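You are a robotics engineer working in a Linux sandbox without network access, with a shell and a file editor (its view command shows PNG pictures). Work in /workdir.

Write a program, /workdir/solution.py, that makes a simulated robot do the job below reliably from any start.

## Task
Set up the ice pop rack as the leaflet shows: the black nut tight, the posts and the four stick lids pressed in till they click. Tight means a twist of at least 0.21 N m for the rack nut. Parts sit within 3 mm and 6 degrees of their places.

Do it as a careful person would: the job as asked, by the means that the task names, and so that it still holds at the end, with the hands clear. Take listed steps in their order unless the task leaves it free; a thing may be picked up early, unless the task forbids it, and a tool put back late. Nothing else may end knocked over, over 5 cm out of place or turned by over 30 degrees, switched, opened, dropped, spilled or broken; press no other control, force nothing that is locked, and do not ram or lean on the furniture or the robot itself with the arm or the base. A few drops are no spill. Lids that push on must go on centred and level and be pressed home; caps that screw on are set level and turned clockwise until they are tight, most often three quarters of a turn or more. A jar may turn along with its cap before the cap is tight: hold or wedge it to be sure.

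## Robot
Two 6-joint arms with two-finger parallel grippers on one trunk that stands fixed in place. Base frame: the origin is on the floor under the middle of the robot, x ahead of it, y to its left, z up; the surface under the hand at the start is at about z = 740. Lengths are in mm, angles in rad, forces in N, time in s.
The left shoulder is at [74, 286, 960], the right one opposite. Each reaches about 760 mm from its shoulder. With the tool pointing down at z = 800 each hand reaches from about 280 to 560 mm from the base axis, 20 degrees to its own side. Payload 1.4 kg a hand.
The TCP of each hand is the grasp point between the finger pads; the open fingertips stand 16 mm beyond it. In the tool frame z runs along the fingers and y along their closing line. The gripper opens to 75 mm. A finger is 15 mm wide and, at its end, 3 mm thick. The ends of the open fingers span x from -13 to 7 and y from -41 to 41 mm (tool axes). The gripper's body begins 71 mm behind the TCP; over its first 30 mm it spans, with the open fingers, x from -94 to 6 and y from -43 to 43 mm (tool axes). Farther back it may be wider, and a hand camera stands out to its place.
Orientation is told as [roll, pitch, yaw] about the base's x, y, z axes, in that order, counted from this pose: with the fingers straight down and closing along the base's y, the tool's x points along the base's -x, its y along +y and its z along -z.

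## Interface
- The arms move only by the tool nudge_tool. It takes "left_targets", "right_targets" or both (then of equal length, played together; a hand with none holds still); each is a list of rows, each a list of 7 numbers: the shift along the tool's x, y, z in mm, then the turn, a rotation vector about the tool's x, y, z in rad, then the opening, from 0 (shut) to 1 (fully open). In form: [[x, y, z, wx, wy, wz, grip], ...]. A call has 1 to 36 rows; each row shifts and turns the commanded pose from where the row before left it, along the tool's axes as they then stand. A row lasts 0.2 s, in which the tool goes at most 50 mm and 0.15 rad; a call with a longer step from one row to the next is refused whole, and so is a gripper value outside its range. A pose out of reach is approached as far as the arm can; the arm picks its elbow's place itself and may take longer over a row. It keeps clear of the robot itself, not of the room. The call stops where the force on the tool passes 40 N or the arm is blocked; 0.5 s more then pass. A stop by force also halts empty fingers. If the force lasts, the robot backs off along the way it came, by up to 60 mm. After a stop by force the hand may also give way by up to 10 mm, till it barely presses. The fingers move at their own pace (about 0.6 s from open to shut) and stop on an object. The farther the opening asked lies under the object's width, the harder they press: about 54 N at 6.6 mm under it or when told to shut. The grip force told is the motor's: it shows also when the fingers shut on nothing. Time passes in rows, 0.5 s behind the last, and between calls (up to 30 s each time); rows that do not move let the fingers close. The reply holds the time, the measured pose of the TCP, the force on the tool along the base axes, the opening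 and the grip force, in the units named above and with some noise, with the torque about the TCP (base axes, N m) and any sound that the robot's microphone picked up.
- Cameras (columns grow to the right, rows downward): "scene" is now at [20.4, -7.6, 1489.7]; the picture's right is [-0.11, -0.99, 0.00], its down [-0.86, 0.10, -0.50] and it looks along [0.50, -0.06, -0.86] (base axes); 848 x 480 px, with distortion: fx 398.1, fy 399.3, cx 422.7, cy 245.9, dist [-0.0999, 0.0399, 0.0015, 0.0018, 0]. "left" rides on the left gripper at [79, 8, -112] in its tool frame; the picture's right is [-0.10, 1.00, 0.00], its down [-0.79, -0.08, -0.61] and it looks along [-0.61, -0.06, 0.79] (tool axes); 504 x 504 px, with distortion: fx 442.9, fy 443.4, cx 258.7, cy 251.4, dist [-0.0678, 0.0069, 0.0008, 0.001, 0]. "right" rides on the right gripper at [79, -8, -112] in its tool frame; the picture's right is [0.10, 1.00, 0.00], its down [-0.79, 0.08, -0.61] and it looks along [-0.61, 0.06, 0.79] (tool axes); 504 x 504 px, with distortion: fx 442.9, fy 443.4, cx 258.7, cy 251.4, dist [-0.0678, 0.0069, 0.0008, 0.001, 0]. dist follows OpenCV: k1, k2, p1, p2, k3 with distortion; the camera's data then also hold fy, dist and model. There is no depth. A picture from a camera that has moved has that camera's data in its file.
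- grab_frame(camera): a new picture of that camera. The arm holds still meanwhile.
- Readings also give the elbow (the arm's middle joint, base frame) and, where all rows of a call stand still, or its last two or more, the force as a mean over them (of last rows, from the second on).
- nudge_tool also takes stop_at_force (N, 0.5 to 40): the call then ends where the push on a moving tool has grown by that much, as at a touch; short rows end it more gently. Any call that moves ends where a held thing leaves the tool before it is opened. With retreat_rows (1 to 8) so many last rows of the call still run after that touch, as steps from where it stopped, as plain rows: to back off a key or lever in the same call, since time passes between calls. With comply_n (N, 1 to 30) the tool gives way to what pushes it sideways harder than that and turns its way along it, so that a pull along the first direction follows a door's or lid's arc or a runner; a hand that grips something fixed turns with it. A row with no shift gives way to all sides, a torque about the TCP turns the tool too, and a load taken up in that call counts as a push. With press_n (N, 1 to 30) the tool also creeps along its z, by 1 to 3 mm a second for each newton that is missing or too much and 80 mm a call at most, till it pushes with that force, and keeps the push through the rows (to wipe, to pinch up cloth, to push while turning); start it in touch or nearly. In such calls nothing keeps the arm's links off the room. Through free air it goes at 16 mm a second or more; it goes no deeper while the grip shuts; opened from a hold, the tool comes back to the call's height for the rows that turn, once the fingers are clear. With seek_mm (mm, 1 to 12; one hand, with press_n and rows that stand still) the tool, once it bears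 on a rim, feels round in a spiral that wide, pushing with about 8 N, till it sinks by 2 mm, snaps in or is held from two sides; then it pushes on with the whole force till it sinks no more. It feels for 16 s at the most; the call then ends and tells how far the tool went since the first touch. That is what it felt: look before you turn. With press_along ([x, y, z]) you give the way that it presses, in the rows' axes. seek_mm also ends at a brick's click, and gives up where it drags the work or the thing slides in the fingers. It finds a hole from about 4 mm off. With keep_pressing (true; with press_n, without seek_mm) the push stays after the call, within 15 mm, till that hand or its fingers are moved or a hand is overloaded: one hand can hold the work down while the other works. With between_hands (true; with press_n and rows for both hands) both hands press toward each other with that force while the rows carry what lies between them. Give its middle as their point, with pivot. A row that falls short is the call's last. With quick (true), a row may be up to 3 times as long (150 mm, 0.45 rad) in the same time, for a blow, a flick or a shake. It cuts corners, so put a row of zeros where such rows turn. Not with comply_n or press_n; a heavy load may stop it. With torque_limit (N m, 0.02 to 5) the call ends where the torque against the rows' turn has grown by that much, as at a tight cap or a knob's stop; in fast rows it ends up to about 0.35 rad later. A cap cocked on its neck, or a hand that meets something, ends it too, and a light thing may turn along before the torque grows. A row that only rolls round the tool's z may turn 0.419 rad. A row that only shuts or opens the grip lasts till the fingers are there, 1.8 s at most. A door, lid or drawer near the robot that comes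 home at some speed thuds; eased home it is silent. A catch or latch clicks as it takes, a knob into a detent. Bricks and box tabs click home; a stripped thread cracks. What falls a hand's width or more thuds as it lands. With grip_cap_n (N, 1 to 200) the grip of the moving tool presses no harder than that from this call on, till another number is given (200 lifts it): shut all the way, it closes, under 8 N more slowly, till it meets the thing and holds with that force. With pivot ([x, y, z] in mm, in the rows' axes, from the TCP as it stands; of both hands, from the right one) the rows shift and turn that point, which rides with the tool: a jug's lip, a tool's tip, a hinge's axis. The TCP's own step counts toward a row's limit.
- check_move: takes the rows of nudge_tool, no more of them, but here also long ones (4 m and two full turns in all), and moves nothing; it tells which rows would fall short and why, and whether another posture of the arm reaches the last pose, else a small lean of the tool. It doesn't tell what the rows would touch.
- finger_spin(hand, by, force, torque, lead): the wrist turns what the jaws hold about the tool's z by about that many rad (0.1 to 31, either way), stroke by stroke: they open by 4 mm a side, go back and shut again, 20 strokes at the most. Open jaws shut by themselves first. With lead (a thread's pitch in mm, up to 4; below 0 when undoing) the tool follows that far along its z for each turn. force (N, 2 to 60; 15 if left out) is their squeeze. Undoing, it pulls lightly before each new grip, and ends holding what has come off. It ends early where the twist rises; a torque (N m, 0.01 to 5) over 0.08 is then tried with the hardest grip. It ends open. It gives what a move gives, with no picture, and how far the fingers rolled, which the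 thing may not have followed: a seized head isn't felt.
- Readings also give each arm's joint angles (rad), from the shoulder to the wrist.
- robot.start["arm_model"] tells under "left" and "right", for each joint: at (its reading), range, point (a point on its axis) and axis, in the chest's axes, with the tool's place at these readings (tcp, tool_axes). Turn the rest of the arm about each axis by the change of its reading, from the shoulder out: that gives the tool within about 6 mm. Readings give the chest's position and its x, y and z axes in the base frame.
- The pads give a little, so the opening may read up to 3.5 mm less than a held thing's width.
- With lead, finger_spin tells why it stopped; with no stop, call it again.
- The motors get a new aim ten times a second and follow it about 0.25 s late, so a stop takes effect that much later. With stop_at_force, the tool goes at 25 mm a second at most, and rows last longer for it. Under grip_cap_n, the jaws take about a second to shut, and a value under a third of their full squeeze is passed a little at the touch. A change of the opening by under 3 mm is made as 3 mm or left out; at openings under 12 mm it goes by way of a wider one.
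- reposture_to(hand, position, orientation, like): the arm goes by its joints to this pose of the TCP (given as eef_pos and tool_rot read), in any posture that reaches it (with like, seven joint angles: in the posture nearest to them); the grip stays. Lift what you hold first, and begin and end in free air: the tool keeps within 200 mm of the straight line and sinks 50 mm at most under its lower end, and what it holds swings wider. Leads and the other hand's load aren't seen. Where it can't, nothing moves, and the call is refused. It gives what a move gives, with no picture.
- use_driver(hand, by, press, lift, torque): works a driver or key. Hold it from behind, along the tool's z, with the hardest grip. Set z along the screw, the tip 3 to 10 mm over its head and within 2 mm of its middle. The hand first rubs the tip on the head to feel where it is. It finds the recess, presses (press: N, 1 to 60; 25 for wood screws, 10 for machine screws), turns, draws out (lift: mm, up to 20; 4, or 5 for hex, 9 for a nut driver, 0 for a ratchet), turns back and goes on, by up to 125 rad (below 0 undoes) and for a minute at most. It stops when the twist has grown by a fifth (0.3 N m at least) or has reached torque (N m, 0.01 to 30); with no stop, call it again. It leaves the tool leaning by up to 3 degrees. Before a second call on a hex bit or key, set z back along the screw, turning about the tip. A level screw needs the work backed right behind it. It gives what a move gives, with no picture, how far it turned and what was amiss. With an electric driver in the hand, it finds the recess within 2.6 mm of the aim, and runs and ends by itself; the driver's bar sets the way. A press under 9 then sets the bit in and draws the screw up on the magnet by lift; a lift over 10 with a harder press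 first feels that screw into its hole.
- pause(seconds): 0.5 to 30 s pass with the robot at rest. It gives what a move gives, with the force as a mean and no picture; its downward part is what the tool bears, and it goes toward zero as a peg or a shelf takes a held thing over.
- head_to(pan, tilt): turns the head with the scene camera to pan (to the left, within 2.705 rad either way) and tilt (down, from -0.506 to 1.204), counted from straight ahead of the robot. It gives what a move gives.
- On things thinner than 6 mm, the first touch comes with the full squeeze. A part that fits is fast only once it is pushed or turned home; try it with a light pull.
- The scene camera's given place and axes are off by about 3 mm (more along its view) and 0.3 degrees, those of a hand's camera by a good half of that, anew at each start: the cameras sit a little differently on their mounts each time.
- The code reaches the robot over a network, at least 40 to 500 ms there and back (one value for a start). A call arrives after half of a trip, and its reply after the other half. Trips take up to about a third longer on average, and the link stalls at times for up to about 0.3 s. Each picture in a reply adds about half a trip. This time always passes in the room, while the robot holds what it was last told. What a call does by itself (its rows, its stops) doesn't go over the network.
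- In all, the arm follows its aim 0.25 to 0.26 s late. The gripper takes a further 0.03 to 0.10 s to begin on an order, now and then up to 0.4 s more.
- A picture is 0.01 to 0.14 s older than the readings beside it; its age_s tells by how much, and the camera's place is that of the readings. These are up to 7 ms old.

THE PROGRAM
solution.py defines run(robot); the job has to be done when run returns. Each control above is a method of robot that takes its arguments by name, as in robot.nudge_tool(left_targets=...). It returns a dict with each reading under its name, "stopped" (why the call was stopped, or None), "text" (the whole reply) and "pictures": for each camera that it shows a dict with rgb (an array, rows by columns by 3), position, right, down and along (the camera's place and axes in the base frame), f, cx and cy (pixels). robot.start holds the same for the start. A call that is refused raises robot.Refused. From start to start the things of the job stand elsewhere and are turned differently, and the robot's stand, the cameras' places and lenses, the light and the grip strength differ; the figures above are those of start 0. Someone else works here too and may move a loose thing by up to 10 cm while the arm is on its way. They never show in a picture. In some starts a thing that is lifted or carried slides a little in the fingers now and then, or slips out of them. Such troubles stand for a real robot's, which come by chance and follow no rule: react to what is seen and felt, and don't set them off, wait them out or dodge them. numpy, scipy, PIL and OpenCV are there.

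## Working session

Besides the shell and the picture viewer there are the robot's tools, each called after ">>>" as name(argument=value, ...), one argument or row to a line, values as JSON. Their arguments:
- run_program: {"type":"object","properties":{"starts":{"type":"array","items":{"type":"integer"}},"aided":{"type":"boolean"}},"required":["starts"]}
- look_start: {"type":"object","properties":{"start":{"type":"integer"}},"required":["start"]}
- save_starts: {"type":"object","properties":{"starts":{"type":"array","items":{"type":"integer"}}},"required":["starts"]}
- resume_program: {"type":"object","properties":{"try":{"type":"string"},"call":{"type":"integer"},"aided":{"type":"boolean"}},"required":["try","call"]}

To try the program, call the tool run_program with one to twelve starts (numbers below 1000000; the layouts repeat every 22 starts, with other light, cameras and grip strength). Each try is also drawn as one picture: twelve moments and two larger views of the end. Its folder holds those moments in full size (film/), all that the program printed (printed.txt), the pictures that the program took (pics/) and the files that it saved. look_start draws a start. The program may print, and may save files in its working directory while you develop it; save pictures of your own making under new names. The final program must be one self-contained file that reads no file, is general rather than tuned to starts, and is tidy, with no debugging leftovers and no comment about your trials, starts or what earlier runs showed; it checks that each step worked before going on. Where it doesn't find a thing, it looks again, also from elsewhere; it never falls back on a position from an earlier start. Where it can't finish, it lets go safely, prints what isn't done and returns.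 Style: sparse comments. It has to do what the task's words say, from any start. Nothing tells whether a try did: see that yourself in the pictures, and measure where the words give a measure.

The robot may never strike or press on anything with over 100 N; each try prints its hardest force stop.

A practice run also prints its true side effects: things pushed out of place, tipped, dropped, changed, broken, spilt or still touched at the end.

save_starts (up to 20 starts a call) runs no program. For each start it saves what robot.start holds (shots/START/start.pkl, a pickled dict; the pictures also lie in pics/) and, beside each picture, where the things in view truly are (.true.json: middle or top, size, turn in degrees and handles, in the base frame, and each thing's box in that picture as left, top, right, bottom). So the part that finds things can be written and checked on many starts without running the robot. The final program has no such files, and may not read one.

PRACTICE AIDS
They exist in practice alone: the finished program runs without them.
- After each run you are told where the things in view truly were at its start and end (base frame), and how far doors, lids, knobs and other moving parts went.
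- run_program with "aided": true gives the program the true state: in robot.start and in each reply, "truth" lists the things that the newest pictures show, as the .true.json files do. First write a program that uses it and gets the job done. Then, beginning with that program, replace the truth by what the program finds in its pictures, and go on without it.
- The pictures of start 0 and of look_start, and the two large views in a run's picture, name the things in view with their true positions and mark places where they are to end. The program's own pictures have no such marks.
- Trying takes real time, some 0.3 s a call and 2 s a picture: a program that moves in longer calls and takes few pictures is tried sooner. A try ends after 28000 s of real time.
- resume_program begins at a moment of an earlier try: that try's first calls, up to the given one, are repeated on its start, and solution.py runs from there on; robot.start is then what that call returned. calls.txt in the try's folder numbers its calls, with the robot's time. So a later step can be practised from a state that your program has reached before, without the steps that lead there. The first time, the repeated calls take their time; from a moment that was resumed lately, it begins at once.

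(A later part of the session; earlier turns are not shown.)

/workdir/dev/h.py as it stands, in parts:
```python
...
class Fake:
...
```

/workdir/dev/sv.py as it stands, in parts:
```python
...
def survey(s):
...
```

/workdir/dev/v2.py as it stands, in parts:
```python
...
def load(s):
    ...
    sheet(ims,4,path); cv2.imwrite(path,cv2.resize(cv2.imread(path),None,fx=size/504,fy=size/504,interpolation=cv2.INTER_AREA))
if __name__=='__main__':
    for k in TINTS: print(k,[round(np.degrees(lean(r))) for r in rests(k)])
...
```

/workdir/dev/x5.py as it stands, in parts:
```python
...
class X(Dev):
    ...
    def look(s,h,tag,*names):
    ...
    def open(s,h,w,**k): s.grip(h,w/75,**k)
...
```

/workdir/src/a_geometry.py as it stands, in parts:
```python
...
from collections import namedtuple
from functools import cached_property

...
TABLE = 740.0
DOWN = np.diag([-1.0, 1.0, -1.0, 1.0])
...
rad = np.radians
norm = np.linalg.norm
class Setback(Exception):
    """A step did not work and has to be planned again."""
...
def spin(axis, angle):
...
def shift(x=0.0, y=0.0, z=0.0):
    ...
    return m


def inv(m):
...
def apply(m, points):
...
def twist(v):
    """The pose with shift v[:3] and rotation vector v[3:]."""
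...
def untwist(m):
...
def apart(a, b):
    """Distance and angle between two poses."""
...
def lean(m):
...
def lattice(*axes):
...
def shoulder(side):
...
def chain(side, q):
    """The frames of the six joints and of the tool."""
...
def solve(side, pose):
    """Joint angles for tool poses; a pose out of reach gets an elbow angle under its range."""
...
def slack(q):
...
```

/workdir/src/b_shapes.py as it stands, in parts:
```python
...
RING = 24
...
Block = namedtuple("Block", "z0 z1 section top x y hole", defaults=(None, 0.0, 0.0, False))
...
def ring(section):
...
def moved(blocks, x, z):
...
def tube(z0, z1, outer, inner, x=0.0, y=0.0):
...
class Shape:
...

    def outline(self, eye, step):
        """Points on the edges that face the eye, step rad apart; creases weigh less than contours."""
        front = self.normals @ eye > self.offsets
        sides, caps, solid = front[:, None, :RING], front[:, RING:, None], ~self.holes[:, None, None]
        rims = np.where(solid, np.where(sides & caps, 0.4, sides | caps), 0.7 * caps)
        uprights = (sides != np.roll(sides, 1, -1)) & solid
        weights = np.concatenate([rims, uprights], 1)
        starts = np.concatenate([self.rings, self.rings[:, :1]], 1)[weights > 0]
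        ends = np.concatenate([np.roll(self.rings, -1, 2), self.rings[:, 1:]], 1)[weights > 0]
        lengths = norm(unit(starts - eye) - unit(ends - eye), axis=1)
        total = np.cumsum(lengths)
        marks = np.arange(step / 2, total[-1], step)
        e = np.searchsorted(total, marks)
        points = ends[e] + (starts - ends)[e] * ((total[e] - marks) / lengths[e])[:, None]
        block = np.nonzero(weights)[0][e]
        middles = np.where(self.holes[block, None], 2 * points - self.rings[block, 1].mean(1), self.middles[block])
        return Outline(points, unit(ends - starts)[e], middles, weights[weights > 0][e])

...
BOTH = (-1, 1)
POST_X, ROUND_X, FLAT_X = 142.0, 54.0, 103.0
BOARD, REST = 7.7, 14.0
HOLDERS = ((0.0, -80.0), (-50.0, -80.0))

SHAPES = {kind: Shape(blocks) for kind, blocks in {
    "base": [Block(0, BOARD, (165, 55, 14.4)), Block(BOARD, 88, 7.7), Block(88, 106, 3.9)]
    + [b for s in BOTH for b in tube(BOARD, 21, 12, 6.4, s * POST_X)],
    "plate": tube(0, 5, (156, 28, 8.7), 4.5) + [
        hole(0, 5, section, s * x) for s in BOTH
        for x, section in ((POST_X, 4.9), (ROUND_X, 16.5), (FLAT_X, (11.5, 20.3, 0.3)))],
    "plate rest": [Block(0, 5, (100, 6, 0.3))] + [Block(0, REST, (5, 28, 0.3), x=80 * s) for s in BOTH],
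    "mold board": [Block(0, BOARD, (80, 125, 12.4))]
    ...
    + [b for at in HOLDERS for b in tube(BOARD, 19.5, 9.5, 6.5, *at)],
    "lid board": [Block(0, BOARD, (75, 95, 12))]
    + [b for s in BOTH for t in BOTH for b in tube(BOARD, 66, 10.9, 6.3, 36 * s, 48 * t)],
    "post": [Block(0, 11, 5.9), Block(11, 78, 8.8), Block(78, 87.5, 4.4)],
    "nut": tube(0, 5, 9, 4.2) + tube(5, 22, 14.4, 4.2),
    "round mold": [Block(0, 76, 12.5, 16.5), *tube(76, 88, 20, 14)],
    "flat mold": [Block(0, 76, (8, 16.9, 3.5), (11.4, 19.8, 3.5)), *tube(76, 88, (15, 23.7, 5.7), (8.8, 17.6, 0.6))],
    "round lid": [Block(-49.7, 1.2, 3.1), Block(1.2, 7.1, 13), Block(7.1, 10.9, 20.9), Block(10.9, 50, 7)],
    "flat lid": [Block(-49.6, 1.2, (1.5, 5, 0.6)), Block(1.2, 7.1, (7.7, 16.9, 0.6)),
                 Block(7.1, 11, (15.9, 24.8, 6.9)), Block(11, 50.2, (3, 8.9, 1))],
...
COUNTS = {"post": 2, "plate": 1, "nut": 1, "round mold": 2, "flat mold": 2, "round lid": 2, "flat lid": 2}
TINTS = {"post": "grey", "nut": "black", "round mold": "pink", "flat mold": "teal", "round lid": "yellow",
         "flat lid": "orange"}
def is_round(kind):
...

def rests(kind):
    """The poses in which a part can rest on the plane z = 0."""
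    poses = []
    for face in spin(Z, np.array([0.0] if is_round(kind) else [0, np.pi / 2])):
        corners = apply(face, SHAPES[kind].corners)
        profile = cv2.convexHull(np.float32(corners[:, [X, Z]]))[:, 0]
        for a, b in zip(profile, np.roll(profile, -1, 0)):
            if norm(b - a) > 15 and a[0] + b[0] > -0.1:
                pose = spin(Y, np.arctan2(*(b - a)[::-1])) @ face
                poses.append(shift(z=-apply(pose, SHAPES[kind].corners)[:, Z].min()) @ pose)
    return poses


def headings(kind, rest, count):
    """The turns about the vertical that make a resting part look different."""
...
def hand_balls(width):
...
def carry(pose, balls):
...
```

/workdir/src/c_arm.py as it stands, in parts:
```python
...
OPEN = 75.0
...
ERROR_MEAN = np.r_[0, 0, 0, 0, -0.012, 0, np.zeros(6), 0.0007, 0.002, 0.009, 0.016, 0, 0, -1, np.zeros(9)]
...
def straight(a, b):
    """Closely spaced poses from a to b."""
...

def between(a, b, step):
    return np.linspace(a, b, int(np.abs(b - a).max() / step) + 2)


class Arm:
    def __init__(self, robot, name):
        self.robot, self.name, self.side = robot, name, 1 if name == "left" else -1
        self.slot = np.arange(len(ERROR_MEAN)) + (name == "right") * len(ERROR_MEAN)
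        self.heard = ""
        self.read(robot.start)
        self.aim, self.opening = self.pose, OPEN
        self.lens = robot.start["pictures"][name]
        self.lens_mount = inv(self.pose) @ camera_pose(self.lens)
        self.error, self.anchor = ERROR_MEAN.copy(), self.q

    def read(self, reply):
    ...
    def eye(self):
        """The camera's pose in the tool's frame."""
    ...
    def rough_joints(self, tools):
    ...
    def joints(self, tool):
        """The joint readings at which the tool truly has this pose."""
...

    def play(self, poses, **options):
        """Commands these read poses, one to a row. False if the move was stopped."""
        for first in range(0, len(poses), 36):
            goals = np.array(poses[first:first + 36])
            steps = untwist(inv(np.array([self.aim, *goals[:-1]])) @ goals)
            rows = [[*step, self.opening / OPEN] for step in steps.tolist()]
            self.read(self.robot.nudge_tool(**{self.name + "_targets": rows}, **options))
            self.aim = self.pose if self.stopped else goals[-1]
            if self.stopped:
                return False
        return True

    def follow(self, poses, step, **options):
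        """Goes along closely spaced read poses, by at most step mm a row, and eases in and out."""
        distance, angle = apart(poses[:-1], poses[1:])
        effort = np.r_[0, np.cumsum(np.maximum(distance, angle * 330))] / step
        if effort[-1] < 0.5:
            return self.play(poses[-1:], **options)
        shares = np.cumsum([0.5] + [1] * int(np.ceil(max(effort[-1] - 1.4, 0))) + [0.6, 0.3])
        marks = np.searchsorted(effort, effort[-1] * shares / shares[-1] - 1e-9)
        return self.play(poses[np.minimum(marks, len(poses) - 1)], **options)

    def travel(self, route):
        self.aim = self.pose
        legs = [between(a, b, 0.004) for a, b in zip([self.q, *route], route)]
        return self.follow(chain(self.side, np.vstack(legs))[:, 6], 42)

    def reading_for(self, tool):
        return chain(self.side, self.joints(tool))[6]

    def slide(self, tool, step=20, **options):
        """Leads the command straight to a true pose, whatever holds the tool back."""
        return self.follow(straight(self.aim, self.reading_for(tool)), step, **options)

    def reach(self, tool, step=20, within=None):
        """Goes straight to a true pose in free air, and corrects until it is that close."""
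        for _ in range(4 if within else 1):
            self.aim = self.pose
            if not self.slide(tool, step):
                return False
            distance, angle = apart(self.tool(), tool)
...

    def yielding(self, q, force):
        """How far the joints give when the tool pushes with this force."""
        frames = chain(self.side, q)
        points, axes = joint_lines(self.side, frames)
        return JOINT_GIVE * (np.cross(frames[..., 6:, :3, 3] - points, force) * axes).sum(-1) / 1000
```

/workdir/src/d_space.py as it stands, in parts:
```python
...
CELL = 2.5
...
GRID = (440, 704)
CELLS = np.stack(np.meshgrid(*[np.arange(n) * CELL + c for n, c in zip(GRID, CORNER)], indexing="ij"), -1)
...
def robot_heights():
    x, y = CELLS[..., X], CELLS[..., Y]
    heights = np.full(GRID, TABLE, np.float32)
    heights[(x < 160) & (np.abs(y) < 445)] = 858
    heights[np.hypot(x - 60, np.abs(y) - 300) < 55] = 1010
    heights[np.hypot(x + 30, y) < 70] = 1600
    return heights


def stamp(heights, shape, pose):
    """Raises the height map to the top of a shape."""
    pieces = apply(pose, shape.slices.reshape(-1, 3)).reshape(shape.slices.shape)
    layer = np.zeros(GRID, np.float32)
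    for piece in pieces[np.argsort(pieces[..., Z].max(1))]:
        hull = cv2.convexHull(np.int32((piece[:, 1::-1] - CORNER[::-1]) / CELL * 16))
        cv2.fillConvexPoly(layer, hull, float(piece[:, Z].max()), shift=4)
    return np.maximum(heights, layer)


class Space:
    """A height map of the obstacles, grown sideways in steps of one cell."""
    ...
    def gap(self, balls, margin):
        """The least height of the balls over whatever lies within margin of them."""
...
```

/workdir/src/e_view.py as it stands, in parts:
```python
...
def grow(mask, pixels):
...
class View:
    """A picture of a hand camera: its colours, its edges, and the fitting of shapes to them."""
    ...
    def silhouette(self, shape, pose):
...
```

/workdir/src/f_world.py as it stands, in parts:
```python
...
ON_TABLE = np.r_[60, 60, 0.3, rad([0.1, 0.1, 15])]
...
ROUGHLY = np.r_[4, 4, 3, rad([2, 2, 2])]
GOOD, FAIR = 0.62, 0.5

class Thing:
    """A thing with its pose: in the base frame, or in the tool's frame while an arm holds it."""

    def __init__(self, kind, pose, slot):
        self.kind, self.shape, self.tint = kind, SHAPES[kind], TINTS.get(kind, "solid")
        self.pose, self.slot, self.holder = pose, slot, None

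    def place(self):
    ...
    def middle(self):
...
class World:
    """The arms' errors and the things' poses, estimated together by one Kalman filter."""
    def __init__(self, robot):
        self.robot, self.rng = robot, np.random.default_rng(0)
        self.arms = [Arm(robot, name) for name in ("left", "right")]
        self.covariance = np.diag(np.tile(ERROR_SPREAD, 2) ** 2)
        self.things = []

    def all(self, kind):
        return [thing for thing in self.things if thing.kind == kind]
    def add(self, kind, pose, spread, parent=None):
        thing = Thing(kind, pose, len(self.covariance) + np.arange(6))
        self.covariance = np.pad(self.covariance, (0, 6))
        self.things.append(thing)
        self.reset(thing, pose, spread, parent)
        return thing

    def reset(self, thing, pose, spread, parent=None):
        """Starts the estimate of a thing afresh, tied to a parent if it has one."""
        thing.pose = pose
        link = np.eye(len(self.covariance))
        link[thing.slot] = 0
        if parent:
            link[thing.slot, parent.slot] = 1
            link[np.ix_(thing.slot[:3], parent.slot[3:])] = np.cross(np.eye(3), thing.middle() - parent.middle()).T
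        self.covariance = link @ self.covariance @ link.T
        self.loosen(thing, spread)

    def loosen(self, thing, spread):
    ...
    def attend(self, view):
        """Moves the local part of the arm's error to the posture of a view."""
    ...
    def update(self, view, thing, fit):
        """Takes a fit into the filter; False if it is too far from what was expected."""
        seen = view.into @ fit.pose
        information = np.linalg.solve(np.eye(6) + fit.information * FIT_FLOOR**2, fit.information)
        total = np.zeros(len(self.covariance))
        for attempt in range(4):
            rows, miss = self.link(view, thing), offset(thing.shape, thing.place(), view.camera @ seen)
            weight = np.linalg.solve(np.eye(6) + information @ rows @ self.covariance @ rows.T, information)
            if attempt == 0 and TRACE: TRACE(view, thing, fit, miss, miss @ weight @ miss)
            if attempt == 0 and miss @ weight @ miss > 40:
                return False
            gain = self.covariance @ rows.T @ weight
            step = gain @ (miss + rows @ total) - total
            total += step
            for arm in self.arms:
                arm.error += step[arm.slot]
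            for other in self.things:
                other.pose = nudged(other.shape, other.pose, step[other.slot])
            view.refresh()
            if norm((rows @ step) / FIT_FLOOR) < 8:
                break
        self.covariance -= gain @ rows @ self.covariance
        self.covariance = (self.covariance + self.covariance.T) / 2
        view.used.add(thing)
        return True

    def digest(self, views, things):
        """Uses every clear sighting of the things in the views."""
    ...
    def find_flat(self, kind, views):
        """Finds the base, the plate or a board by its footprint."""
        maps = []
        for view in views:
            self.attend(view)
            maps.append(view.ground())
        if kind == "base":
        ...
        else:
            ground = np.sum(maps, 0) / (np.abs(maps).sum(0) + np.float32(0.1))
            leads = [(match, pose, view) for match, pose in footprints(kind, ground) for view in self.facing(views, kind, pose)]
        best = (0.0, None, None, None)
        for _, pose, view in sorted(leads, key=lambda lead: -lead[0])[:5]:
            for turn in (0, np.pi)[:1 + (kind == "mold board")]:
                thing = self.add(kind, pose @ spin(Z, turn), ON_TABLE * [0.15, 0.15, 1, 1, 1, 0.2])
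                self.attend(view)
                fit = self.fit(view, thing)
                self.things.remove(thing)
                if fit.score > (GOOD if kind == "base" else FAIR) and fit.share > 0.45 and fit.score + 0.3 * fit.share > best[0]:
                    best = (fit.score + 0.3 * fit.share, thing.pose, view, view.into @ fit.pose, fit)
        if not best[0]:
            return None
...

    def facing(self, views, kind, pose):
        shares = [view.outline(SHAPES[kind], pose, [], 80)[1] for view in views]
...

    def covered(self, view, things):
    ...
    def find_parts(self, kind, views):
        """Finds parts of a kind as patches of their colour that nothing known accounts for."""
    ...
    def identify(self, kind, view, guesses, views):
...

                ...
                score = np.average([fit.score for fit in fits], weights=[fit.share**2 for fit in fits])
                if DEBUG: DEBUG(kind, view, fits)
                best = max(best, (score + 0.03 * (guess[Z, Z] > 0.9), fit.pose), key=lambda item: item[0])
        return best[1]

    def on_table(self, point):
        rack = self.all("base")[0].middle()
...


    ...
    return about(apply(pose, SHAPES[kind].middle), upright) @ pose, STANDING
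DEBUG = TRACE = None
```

View /workdir/dev/a.png

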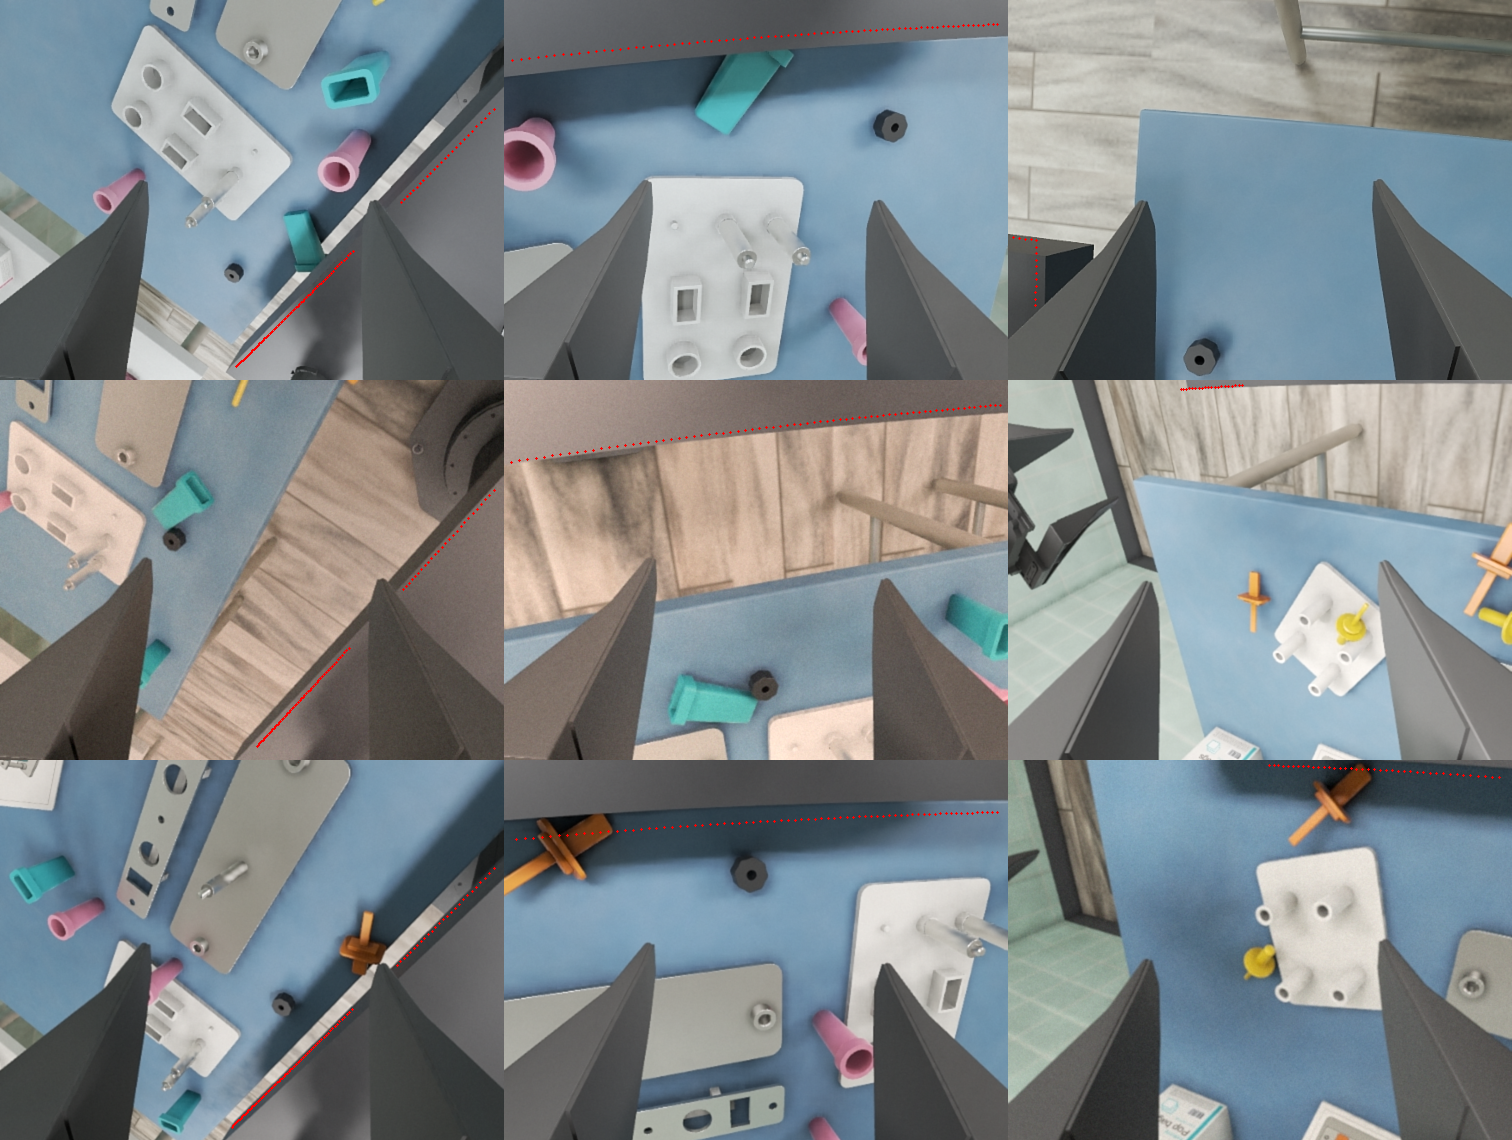

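```bash
cd /workdir && python - <<'E'
p='src/c_arm.py'; s=open(p).read()
a=s.index('    def play('); b=s.index('    def yielding(')
s=s[:a]+'''    def play(self, poses, **options):
        """Commands these poses, one to a row. False if the move was stopped."""
        for first in range(0, len(poses), 36):
            goals = np.array(poses[first:first + 36])
            steps = untwist(inv(np.array([self.command, *goals[:-1]])) @ goals)
            rows = [[*step, self.opening / OPEN] for step in steps.tolist()]
            self.read(self.robot.nudge_tool(**{self.name + "_targets": rows}, **options))
            self.command = self.pose if self.stopped else goals[-1]
            if self.stopped:
                return False
        return True

    def travel(self, route):
        legs = [between(a, b, 0.004) for a, b in zip([solve(self.side, self.command), *route], route)]
        legs[0] += np.linspace(1, 0, len(legs[0]))[:, None] * 0
        return self.play([pose for leg in legs for pose in paced(chain(self.side, leg)[:, 6], 42)])

    def settle(self):
        """Notes how far the command has to lead the tool in free air."""
        self.lead = inv(self.pose) @ self.command

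    def command_for(self, tool):
        return chain(self.side, self.joints(tool))[6] @ self.lead

    def slide(self, tool, step=20, **options):
        """Leads the command straight to a true pose, whatever holds the tool back."""
        return self.play(paced(straight(self.command, self.command_for(tool)), step), **options)

    def reach(self, tool, step=20, within=8.0):
        """Goes straight to a true pose in free air, and corrects until it is about that close."""
        for _ in range(4):
            distance, angle = apart(self.tool(), tool)
            if distance + 90 * angle < within:
                break
            self.settle()
            if not self.slide(tool, step):
                raise Setback(f"the {self.name} arm was stopped: {self.stopped}")
        self.settle()
        if apart(self.tool(), tool)[0] > within + 5:
            raise Setback(f"the {self.name} arm falls short")

    def relax(self):
        """Takes back the push of a tool that is in touch."""
        self.play(paced(straight(self.command, self.pose @ self.lead), 8))

    def grip(self, opening, force=200):
        self.opening = float(np.clip(opening, 0, OPEN))
        self.play([self.command], grip_cap_n=force)

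'''+s[b:]
s=s.replace("        legs[0] += np.linspace(1, 0, len(legs[0]))[:, None] * 0\n","")
s=s.replace('''        legs = [between(a, b, 0.004) for a, b in zip([solve(self.side, self.command), *route], route)]
        return self.play([pose for leg in legs for pose in paced(chain(self.side, leg)[:, 6], 42)])
''','''        legs = [chain(self.side, between(a, b, 0.004))[:, 6] for a, b in zip([self.q, *route], route)]
        fading = np.linspace(1, 0, len(legs[0]))[:, None] * untwist(inv(legs[0][0]) @ self.command)
        legs[0] = legs[0] @ twist(fading)
        return self.play([pose for leg in legs for pose in paced(leg, 42)])
''')
s=s.replace("self.aim, self.opening = self.pose, OPEN","self.command, self.lead, self.opening = self.pose, np.eye(4), OPEN")
s=s.replace('''def between(''','''def paced(poses, step):
    """Picks rows from closely spaced poses: at most step mm apart, easing in and out."""
    distance, angle = apart(poses[:-1], poses[1:])
    effort = np.r_[0, np.cumsum(np.maximum(distance, angle * 330))] / step
    if effort[-1] < 0.5:
        return poses[-1:]
    shares = np.cumsum([0.5] + [1] * int(np.ceil(max(effort[-1] - 1.4, 0))) + [0.6, 0.3])
    return poses[np.minimum(np.searchsorted(effort, effort[-1] * shares / shares[-1] - 1e-9), len(poses) - 1)]


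def between(''')
s=s.replace('''        self.heard = ""
''','''        self.heard, self.held = "", None
''')
s=s.replace('''    def play(self''','''    def hand(self):
        """Balls round the hand and what it holds."""
        balls = hand_balls(self.width)
        return np.vstack([balls, carry(self.held.pose, self.held.shape.balls)]) if self.held else balls

    def play(self''')
open(p,'w').write(s)

p='src/d_space.py'; s=open(p).read()
s=s.replace("heights[(x < 160) & (np.abs(y) < 445)] = 858","heights[(x < 164) & (np.abs(y) < 460)] = 858")
s=s.replace('''def stamp(''','''def blind_heights():
    """What to keep clear of before anything has been seen."""
    return np.maximum(robot_heights(), np.float32(np.where(CELLS[..., X] > 600, 1030, 880 * (CELLS[..., X] > 170))))


def stamp(''')
open(p,'w').write(s)

p='src/b_shapes.py'; s=open(p).read()
s=s.replace('''    def outline(self''','''    def clearance(self, balls):
        """Roughly how far the balls stay from each solid block."""
        solid = ~self.holes
        heights = np.einsum("sfk,...nk->...nsf", self.normals[solid], balls[..., :3]) - self.offsets[solid]
        return (heights.max(-1) - balls[..., 3:]).min(-2)

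    def outline(self''')
open(p,'w').write(s)

p='src/f_world.py'; s=open(p).read()
s=s.replace("            if attempt == 0 and TRACE: TRACE(view, thing, fit, miss, miss @ weight @ miss)\n","").replace("                if DEBUG: DEBUG(kind, view, fits)\n","").replace("DEBUG = TRACE = None\n","")
s=s.replace('''    def __init__(self, kind, pose, slot):
        self.kind, self.shape, self.tint = kind, SHAPES[kind], TINTS.get(kind, "solid")
''','''    def __init__(self, kind, shape, pose, slot):
        self.kind, self.shape, self.tint = kind, shape, TINTS.get(kind, "solid")
''')
s=s.replace('''        self.things = []

''','''        self.things, self.shapes = [], dict(SHAPES)
        self.scenery = blind_heights()

''')
s=s.replace('''        thing = Thing(kind, pose, len(self.covariance) + np.arange(6))
        self.covariance = np.pad(self.covariance, (0, 6))
''','''        taken = {thing.slot[0] for thing in self.things}
        first = min(set(range(2 * len(ERROR_MEAN), len(self.covariance) + 1, 6)) - taken)
        thing = Thing(kind, self.shapes[kind], pose, first + np.arange(6))
        self.covariance = np.pad(self.covariance, (0, max(first + 6 - len(self.covariance), 0)))
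''')
s=s.replace('''    def reset(self''','''    def forget(self, thing):
        self.things.remove(thing)
        if thing.holder:
            thing.holder.held = None

    def reset(self''')
s=s.replace("                self.things.remove(thing)\n                if fit","                self.forget(thing)\n                if fit")
s=s.replace('''            ground = np.sum(maps, 0) / (np.abs(maps).sum(0) + np.float32(0.1))
''','''            known = self.footprint([thing for thing in self.things if thing.tint == "solid"], 0)
            ground = np.sum(maps, 0) / (np.abs(maps).sum(0) + np.float32(0.1)) * ~known
''')
s=s.replace('''    def facing(self''','''    def footprint(self, things, pixels):
        heights = np.zeros(GRID, np.float32)
        for thing in things:
            heights = stamp(heights, thing.shape, thing.pose)
        return grow(heights[::2, ::2] > 0, pixels)

    def facing(self''')
s=s.replace('''    def on_table(self''','''    def look(self, arm):
        """Takes a picture and brings everything in it up to date."""
        view = self.snap(arm)
        self.attend(view)
        doubtful = []
        for thing in sorted(self.things, key=lambda thing: -thing.shape.radius):
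            if thing.kind != "plate rest" and thing.holder in (None, arm):
                fit = self.fit(view, thing)
                if fit.share > 0.15 and not (fit.score > FAIR and self.update(view, thing, fit)):
                    doubtful.append((thing, fit))
        for thing, fit in doubtful:
            if fit.share > 0.3 and not self.regain(view, thing, fit) and self.missing(view, thing):
                self.forget(thing)
        return view

    def snap(self, arm):
        reply = self.robot.grab_frame(camera=arm.name)
        return View(arm, reply["pictures"][arm.name])

    def regain(self, view, thing, old):
        """Looks for a thing somewhat away from where it was."""
        for spread in (SLIPPED,) if thing.holder or thing.kind in TINTS else (SLIPPED, SHOVED):
            if not thing.holder and lean(thing.pose) < 0.02:
                spread = np.minimum(spread, ON_TABLE)
            fit = self.fit(view, thing, spread)
            if fit.score > max(GOOD, old.score - 0.03) and fit.share > 0.3:
                self.loosen(thing, spread)
                return self.update(view, thing, fit)
        return False

    def missing(self, view, thing):
        """Whether the picture shows that a thing is not where it was."""
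        others = [other for other in self.things if other is not thing and other.shape.radius < 100]
        inside = grow(view.silhouette(thing.shape, thing.place()), -2) & view.clear & ~self.covered(view, others)
        return inside.sum() > 150 and view.tints[thing.tint][inside].mean() < 0.45 and thing.kind != "base"

    def map_scenery(self, views):
        """Takes what stands behind the rack, and was never seen as bare table, as a steep wall."""
        bare = self.footprint(self.things, 3)
        for view in views:
            self.attend(view)
            bare |= view.ground() < 0
        unknown = grow(grow(~bare, -6), 6) & (CELLS[::2, ::2, X] > self.all("base")[0].middle()[X] + 120)
        rows = np.arange(len(unknown))[:, None]
        behind_foot = (rows - np.maximum.accumulate(rows * ~unknown)) * 2 * CELL
        heights = np.minimum(TABLE + 30 * unknown + 4 * behind_foot, 1020)
        self.scenery = np.maximum(robot_heights(), np.float32(np.kron(heights, np.ones((2, 2)))))

    def space(self, without=()):
        heights = self.scenery
        for thing in self.things:
            if not thing.holder and thing not in without:
                heights = stamp(heights, thing.shape, thing.pose)
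        return Space(heights)

    def on_table(self''')
s=s.replace("GOOD, FAIR","SLIPPED = np.r_[6, 6, 6, rad([7, 7, 7])]\nSHOVED = np.r_[45, 45, 0.3, rad([0.1, 0.1, 10])]\nGOOD, FAIR",1)
open(p,'w').write(s)
E
cat > src/g_plan.py <<'E'
# ---------------------------------------------------------------- planning

APPROACH, HOVER = 60.0, 10.0

# Where the jaws may close on a part: turn of the closing line, width, height on the part's axis, cost.
GRIPS = {
    "post": [(0, 17.6, height, 0) for height in (48, 60, 70)],
    "nut": [(0, 29, 15, 0)],
    "round mold": [(0, 40, 83, 0), (0, 30.3, 50, 1)],
    "flat mold": [(0, 47.4, 83, 0), (np.pi / 2, 30, 83, 0), (0, 37.6, 50, 1), (np.pi / 2, 20.5, 50, 1)],
    "round lid": [(0, 14, height, 0) for height in (24, 31, 39)],
    "flat lid": [(turn, width, height, 0) for turn, width in ((0, 17.8), (np.pi / 2, 6)) for height in (24, 31, 39)],
}
# For pressing: the height of the shoulder that the fingertips bear on, and the neck that they straddle.
NECKS = {"post": (78, [(0, 8.8)]), "round lid": (10.9, [(0, 14)]), "flat lid": (11, [(0, 17.8), (np.pi / 2, 6)])}

# Places on the base: x and z when seated, how far above that the part is let go, how far it slides in,
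# and how much higher than planned it may stall.
Seat = namedtuple("Seat", "xs z drop depth stall")
SEATS = {
    "post": Seat((-POST_X, POST_X), 10, 2.5, 11, 4),
    "plate": Seat((0.0,), 88, 0, 18, 4),
    "nut": Seat((0.0,), 93, 7, 13, 3),
    "round mold": Seat((-ROUND_X, ROUND_X), 17, 8, 76, 25),
    "flat mold": Seat((-FLAT_X, FLAT_X), 17, 8, 76, 25),
    "round lid": Seat((-ROUND_X, ROUND_X), 97.9, 2, 57, 5),
    "flat lid": Seat((-FLAT_X, FLAT_X), 97.9, 2, 57, 5),
}

Grasps = namedtuple("Grasps", "poses widths costs")


class Berth(namedtuple("Berth", "host local depth stall cost")):
    """A pose in which a part may be let go: on a host thing, or on the table."""

    @property
    def pose(self):
        return self.host.pose @ self.local if self.host else self.local


def seat_berth(rack, kind, x, cost=0.0):
    seat = SEATS[kind]
    return Berth(rack, shift(x, 0, seat.z + seat.drop), seat.depth - seat.drop, seat.stall, cost)


def symmetries(kind):
    count = 24 if is_round(kind) else 2
    return spin(Z, np.arange(count) * 2 * np.pi / count)


def pinch(turn, height, pitch, pad=(0, 0, 8)):
    """The tool's pose in a part's frame when the point pad of the tool lies on the part's axis."""
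    return spin(Z, turn) @ shift(z=height) @ spin(Y, pitch) @ DOWN @ shift(*-np.array(pad))


@cache
def grasps(kind):
    """The ways to hold a part, each in all its symmetric forms."""
    if kind == "plate":
        ways = [(shift(x=80) @ pinch(turn, 2.5, pitch, (0, 0, 11)), 23, abs(abs(pitch) - 0.4))
                for turn in (-np.pi / 2, np.pi / 2) for pitch in np.arange(-5, 6) * 0.145]
    else:
        shape, ways = SHAPES[kind], []
        for turn, width, height, cost in GRIPS[kind]:
            others = np.array([not b.z0 < height < b.z1 for b in shape.blocks if not b.hole])
            for pitch in rad(np.arange(-110, 111, 10)):
                pose = pinch(turn, height, pitch)
                coming = carry(pose @ shift(z=-np.arange(0.0, 50, 8)), hand_balls(width + 14))
                closed = shape.clearance(carry(pose, hand_balls(width)))[others]
                if shape.clearance(coming).min() > 2 and closed.min() > 0.8:
                    ways.append((pose, width, cost + 0.5 * pitch**2))
    poses, widths, costs = map(np.array, zip(*ways))
    return Grasps(symmetries(kind) @ poses[:, None], widths, costs)


def rate(arm, space, tools, width, lift, play=7.0):
    """What it costs to come to these tool poses with the jaws play mm wider than width, and to lift from them."""
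    costs = np.full(len(tools), np.inf)
    lifts = shift(z=lift + np.zeros(len(tools)))
    q = arm.rough_joints(np.array([tools, tools @ shift(z=-APPROACH), lifts @ tools]))
    room = slack(q).min(0)
    fingers = [hand_balls(width + play) - [0, 0, back, 0] for back in (0, 12, 32)]
    hand = np.vstack(fingers + [hand_balls(OPEN) + [0, 0, -APPROACH, 3]])
    usable = np.nonzero(room > 0.07)[0]
    for k in np.array_split(usable, len(usable) // 400 + 1) if len(usable) else ():
        balls = np.concatenate([arm.balls(q[0, k], hand), arm.balls(q[2, k], hand_balls(width))], 1)
        for margin, cost in ((0.5, 2.0), (3, 0.6), (6, 0.0)):
            free = space.gap(balls, margin) > min(margin + 1, 3)
            k, balls = k[free], balls[free]
            costs[k] = cost + 5 * np.maximum(0.3 - room[k], 0)
    return costs


class Plan:
    """The cheapest way to take a part to a berth, regrasping it on the way if need be."""

    def __init__(self, world, thing, goal, spare, taboo, aside=False):
        self.world, self.thing, self.taboo = world, thing, taboo
        self.space, self.grasps = world.space([thing]), grasps(thing.kind)
        self.berths = [goal]
        first = self.table(thing.pose[None], np.array([self.lift()]), 0.6)[0]
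        self.cost = np.inf
        if np.isinf(first.min()):
            return
        tables = self.berth_tables([goal])
        for more, enough in ((list, 3.5), (lambda: spare + self.stands(), 11), (self.beds, 0)):
            berths = more()
            self.berths += berths
            tables = np.concatenate([tables, self.berth_tables(berths)])
            costs = np.array([berth.cost for berth in self.berths])
            self.to_go = np.r_[0, np.full(len(costs) - 1, np.inf)]
            for _ in range(3):
                holding = (tables + self.to_go[:, None, None]).min(0)
                self.to_go[1:] = ((tables + holding).min((1, 2)) + costs)[1:]
            if aside:
                on_rack = [berth.host is goal.host for berth in self.berths]
                self.to_go = np.where(on_rack, np.inf, np.minimum(self.to_go, costs + 12) / 2)
            total = first + (tables + self.to_go[:, None, None]).min(0)[..., None]
            self.cost = total.min()
            if self.cost < enough:
                break
        a, c, s = np.unravel_index(total.argmin(), total.shape)
        self.arm, self.grasp, self.width = world.arms[a], self.grasps.poses[c, s], self.grasps.widths[c]

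    def lift(self):
        """How far the part has to rise to come free."""
        if "lid" in self.thing.kind and lean(self.thing.pose) < 0.5:
            return 57 + HOVER
        return 76 + HOVER if self.thing.middle()[Z] > TABLE + 56 and "mold" in self.thing.kind else 25.0

    def table(self, poses, lifts, slant):
        """Costs by pose, arm, grasp and symmetric form; slant limits how far the closing line dips."""
        dips = np.einsum("nk,cskj->ncsj", poses[:, Z, :3], self.grasps.poses[..., :3, :3])
        fair = (np.abs(dips[..., Y]) < slant) & (dips[..., Z] < 0.2)
        costs = np.full((len(poses), 2, *fair.shape[1:]), np.inf)
        for a, arm in enumerate(self.world.arms):
            near = norm(poses[:, :3, 3] - shoulder(arm.side), axis=1) < 850
            for width in set(self.grasps.widths):
                n, c, s = np.nonzero(fair & near[:, None, None] & (self.grasps.widths == width)[:, None])
                if len(n):
                    tools = poses[n] @ self.grasps.poses[c, s]
                    costs[n, a, c, s] = (self.rate(arm, tools, width, lifts[n]) + self.grasps.costs[c] / 2
                                         + 2 * np.abs(dips[n, c, s, Y]))
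        return costs

    def rate(self, arm, tools, width, lift):
        costs = rate(arm, self.space, tools, width, lift)
        for failed_arm, failed in self.taboo:
            distance, angle = apart(failed, tools)
            costs += (failed_arm is arm) * 2.5 * np.exp(-(distance / 30) ** 2 - (angle / 0.3) ** 2)
        return costs

    def berth_tables(self, berths):
        poses = np.array([berth.pose for berth in berths]).reshape(-1, 4, 4)
        return self.table(poses, np.array([berth.depth + HOVER + 8 for berth in berths]), 0.1).min(-1)

    def spots(self, radius):
        """Free places on the table."""
        rack = self.world.all("base")[0].middle()
        x, y = lattice(np.arange(max(rack[X] - 130, 250), rack[X] + 220, 45), rack[Y] + np.arange(-600, 601, 45))
        points = np.c_[x, y, np.full(len(x), TABLE)]
        ring_of_balls = np.c_[ring(radius - 20), np.full((RING, 2), (21, 20))]
        free = self.space.gap(carry(shift(*points.T), np.vstack([ring_of_balls, [0, 0, 21, 20]])), 5) > 0
        return points[free]

    def table_berths(self, wanted, turns, radius, cost):
        kind, berths = self.thing.kind, []
        for rest in filter(wanted, rests(kind)):
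            rest = shift(*apply(rest, self.thing.shape.middle) * [-1, -1, 0]) @ rest
            spots = self.spots(radius)
            berths += [Berth(None, shift(*spot) @ spin(Z, turn) @ rest, 0, 7, cost + lean(rest) * is_round(kind))
                       for spot in spots[::len(spots) // 30 + 1] for turn in headings(kind, rest, turns)]
        return berths

    def stands(self):
        """Berths that leave the part upright."""
        kind = self.thing.kind
        if kind in ("nut", "round mold", "flat mold"):
            return self.table_berths(lambda rest: rest[Z, Z] > 0.99, 8, 45, 3)
        if kind == "post":
            hosts = [(board, shift(*at, 9.4), 10) for board in self.world.all("mold board") for at in HOLDERS]
        else:
            hosts = [(board, shift(x, y, 64.8) @ spin(Z, turn), 51) for board in self.world.all("lid board")
                     for x, y in TUBES for turn in headings(kind, np.eye(4), 12) if "lid" in kind]
        berths = [Berth(host, local, depth, 4, 3.5) for host, local, depth in hosts]
        return [berth for berth in berths if not self.world.in_the_way(self.thing.shape, berth.pose, self.thing)]

    def beds(self):
        """Berths that leave the part lying."""
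        kind = self.thing.kind
        if kind == "plate":
            return []
        steady = min((rest for rest in rests(kind) if abs(rest[Z, Z]) < 0.9), key=lambda rest: -lean(rest) - abs(rest[Z, X]))
        return self.table_berths(lambda rest: np.allclose(rest, steady), 12, 62, 4.5)

    def berth_for(self, arm):
        """The best berth for the part as the arm really holds it, and the part's turn in it."""
        forms = symmetries(self.thing.kind)
        order = np.argsort(self.to_go)[:np.isfinite(self.to_go).sum()]
        poses = np.array([self.berths[k].pose for k in order])[:, None] @ forms
        lifts = np.repeat([self.berths[k].depth + HOVER for k in order], len(forms))
        tools = (poses @ inv(self.thing.pose)).reshape(-1, 4, 4)
        costs = self.rate(arm, tools, self.width, lifts) + np.where(np.abs(tools[:, Z, Y]) < 0.3, 0, np.inf)
        costs += np.repeat(self.to_go[order], len(forms))
        if np.isinf(costs.min()):
            raise Setback(f"there is no place for the {self.thing.kind} as it is held")
        k, s = divmod(costs.argmin(), len(forms))
        berth = self.berths[order[k]]
        return berth._replace(local=berth.local @ forms[s]), order[k] == 0
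E
python - <<'E'
p='/workdir/src/a_geometry.py'; s=open(p).read()
s=s.replace("import cached_property","import cache, cached_property"); open(p,'w').write(s)
p='/workdir/src/b_shapes.py'; s=open(p).read()
s=s.replace("HOLDERS = ((0.0, -80.0), (-50.0, -80.0))\n","HOLDERS = ((0.0, -80.0), (-50.0, -80.0))\nTUBES = [(36.0 * s, 48.0 * t) for s in BOTH for t in BOTH]\n")
s=s.replace("""[Block(0, BOARD, (75, 95, 12))]
    + [b for s in BOTH for t in BOTH for b in tube(BOARD, 66, 10.9, 6.3, 36 * s, 48 * t)],""","""[Block(0, BOARD, (75, 95, 12))] + [b for at in TUBES for b in tube(BOARD, 66, 10.9, 6.3, *at)],""")
s=s.replace("def rests(kind):","@cache\ndef rests(kind):")
open(p,'w').write(s)
p='/workdir/src/f_world.py'; s=open(p).read()
s=s.replace('''    def on_table(self''','''    def in_the_way(self, shape, pose, but, margin=4.0):
        """The loose parts that touch a shape, or lie over it."""
        raised = inv(shift(z=np.arange(0.0, 90, 6)) @ pose)
        return [thing for thing in self.things if thing.kind in COUNTS and thing is not but and not thing.holder
                and norm(thing.middle() - apply(pose, shape.middle)) < shape.radius + thing.shape.radius + 90
                and shape.clearance(carry(raised @ thing.pose, thing.shape.balls)).min() < margin]

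    def on_table(self''')
open(p,'w').write(s)
E
cat > dev/p1.py <<'E'
# offline planner check on the surveyed worlds (cached)
from v2 import *
import os,h
def world(s):
    f=f'/workdir/dev/w{s}.pkl'; st,_=survey(s); w=World(Fake(st))
    if not os.path.exists(f):
        w,views=load(s)
        for kind in ('base','mold board','lid board','plate'): w.find_flat(kind,views)
        w.digest(views,w.things)
        for kind in list(TINTS)[1:]: w.find_parts(kind,views)
        w.map_scenery(views)
        pickle.dump(([(t.kind,t.pose) for t in w.things],[a.error for a in w.arms],np.float16(w.scenery-740)),open(f,'wb')); w=World(Fake(st))
    T,E,sc=pickle.load(open(f,'rb')); w.scenery=np.float32(sc)+740
    for a,e in zip(w.arms,E): a.error=e
    for k,p in T: w.add(k,p,ROUGHLY)
    for at in HOLDERS: w.add('post',w.all('mold board')[0].pose@shift(*at,9.4),ROUGHLY)
    w.add('plate rest',w.all('plate')[0].pose@shift(z=-REST),ROUGHLY)
    return w
def journey(w,thing,x,spare,aside=False):
    out=''; rack=w.all('base')[0]
    for hop in range(5):
        p=Plan(w,thing,seat_berth(rack,thing.kind,x),spare,[],aside)
        if np.isinf(p.cost): return out+'FAIL',False
        tool=thing.pose@p.grasp; old=thing.pose; thing.pose=inv(p.grasp); thing.holder=p.arm
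        b,final=p.berth_for(p.arm); thing.holder=None; thing.pose=b.pose
        out+='%s%.0f(%.1f)>%s '%(p.arm.name[0].upper(),np.degrees(np.arccos(-p.grasp[2,2])),p.cost,'' if final else b.host.kind[:4] if b.host else 'lie' if lean(b.pose)>.1 else 'stand')
        if final or aside: return out,True
    return out+'LOOP',False
if __name__=='__main__':
  for s in map(int,sys.argv[1:]):
    w=world(s); rack=w.all('base')[0]; t0=time.time(); L=[]
    for kind,seat in SEATS.items():
        if kind in('post','plate'):
            o=rack if kind=='post' else w.all('plate')[0]
            for t in w.in_the_way(o.shape,o.pose,o): L.append('clear %s %s'%(t.kind,journey(w,t,SEATS[t.kind].xs[0],[],True)[0]))
        xs=list(seat.xs)
        while xs:
            sp=lambda x:[seat_berth(rack,kind,o,3) for o in xs if o!=x]
            C={x:min([(Plan(w,t,seat_berth(rack,kind,x),sp(x),[]).cost,i) for i,t in enumerate(w.all(kind))]) for x in xs}
            x=max(xs,key=lambda x:C[x]); t=w.all(kind)[C[x][1]]
            o,ok=journey(w,t,x,sp(x)); L.append(kind.replace('round ','r').replace('flat ','f')+' '+o); xs.remove(x); w.forget(t)
            rack.shape=Shape(rack.shape.blocks+moved(t.shape.blocks,x,seat.z))
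    print(s,'%.0fs'%(time.time()-t0),'| '.join(L),flush=True)
E
cd dev; python p1.py 0
```

```text
0 6s post R30(0.1)> | post L0(0.0)> | plate R25(0.0)> | nut R10(0.0)> | rmold L20(0.1)> | rmold L40(0.2)> | fmold R60(1.9)> | fmold L70(0.7)> | rlid R90(7.7)>base R20(0.1)> | rlid FAIL| flid FAIL| flid FAIL
```

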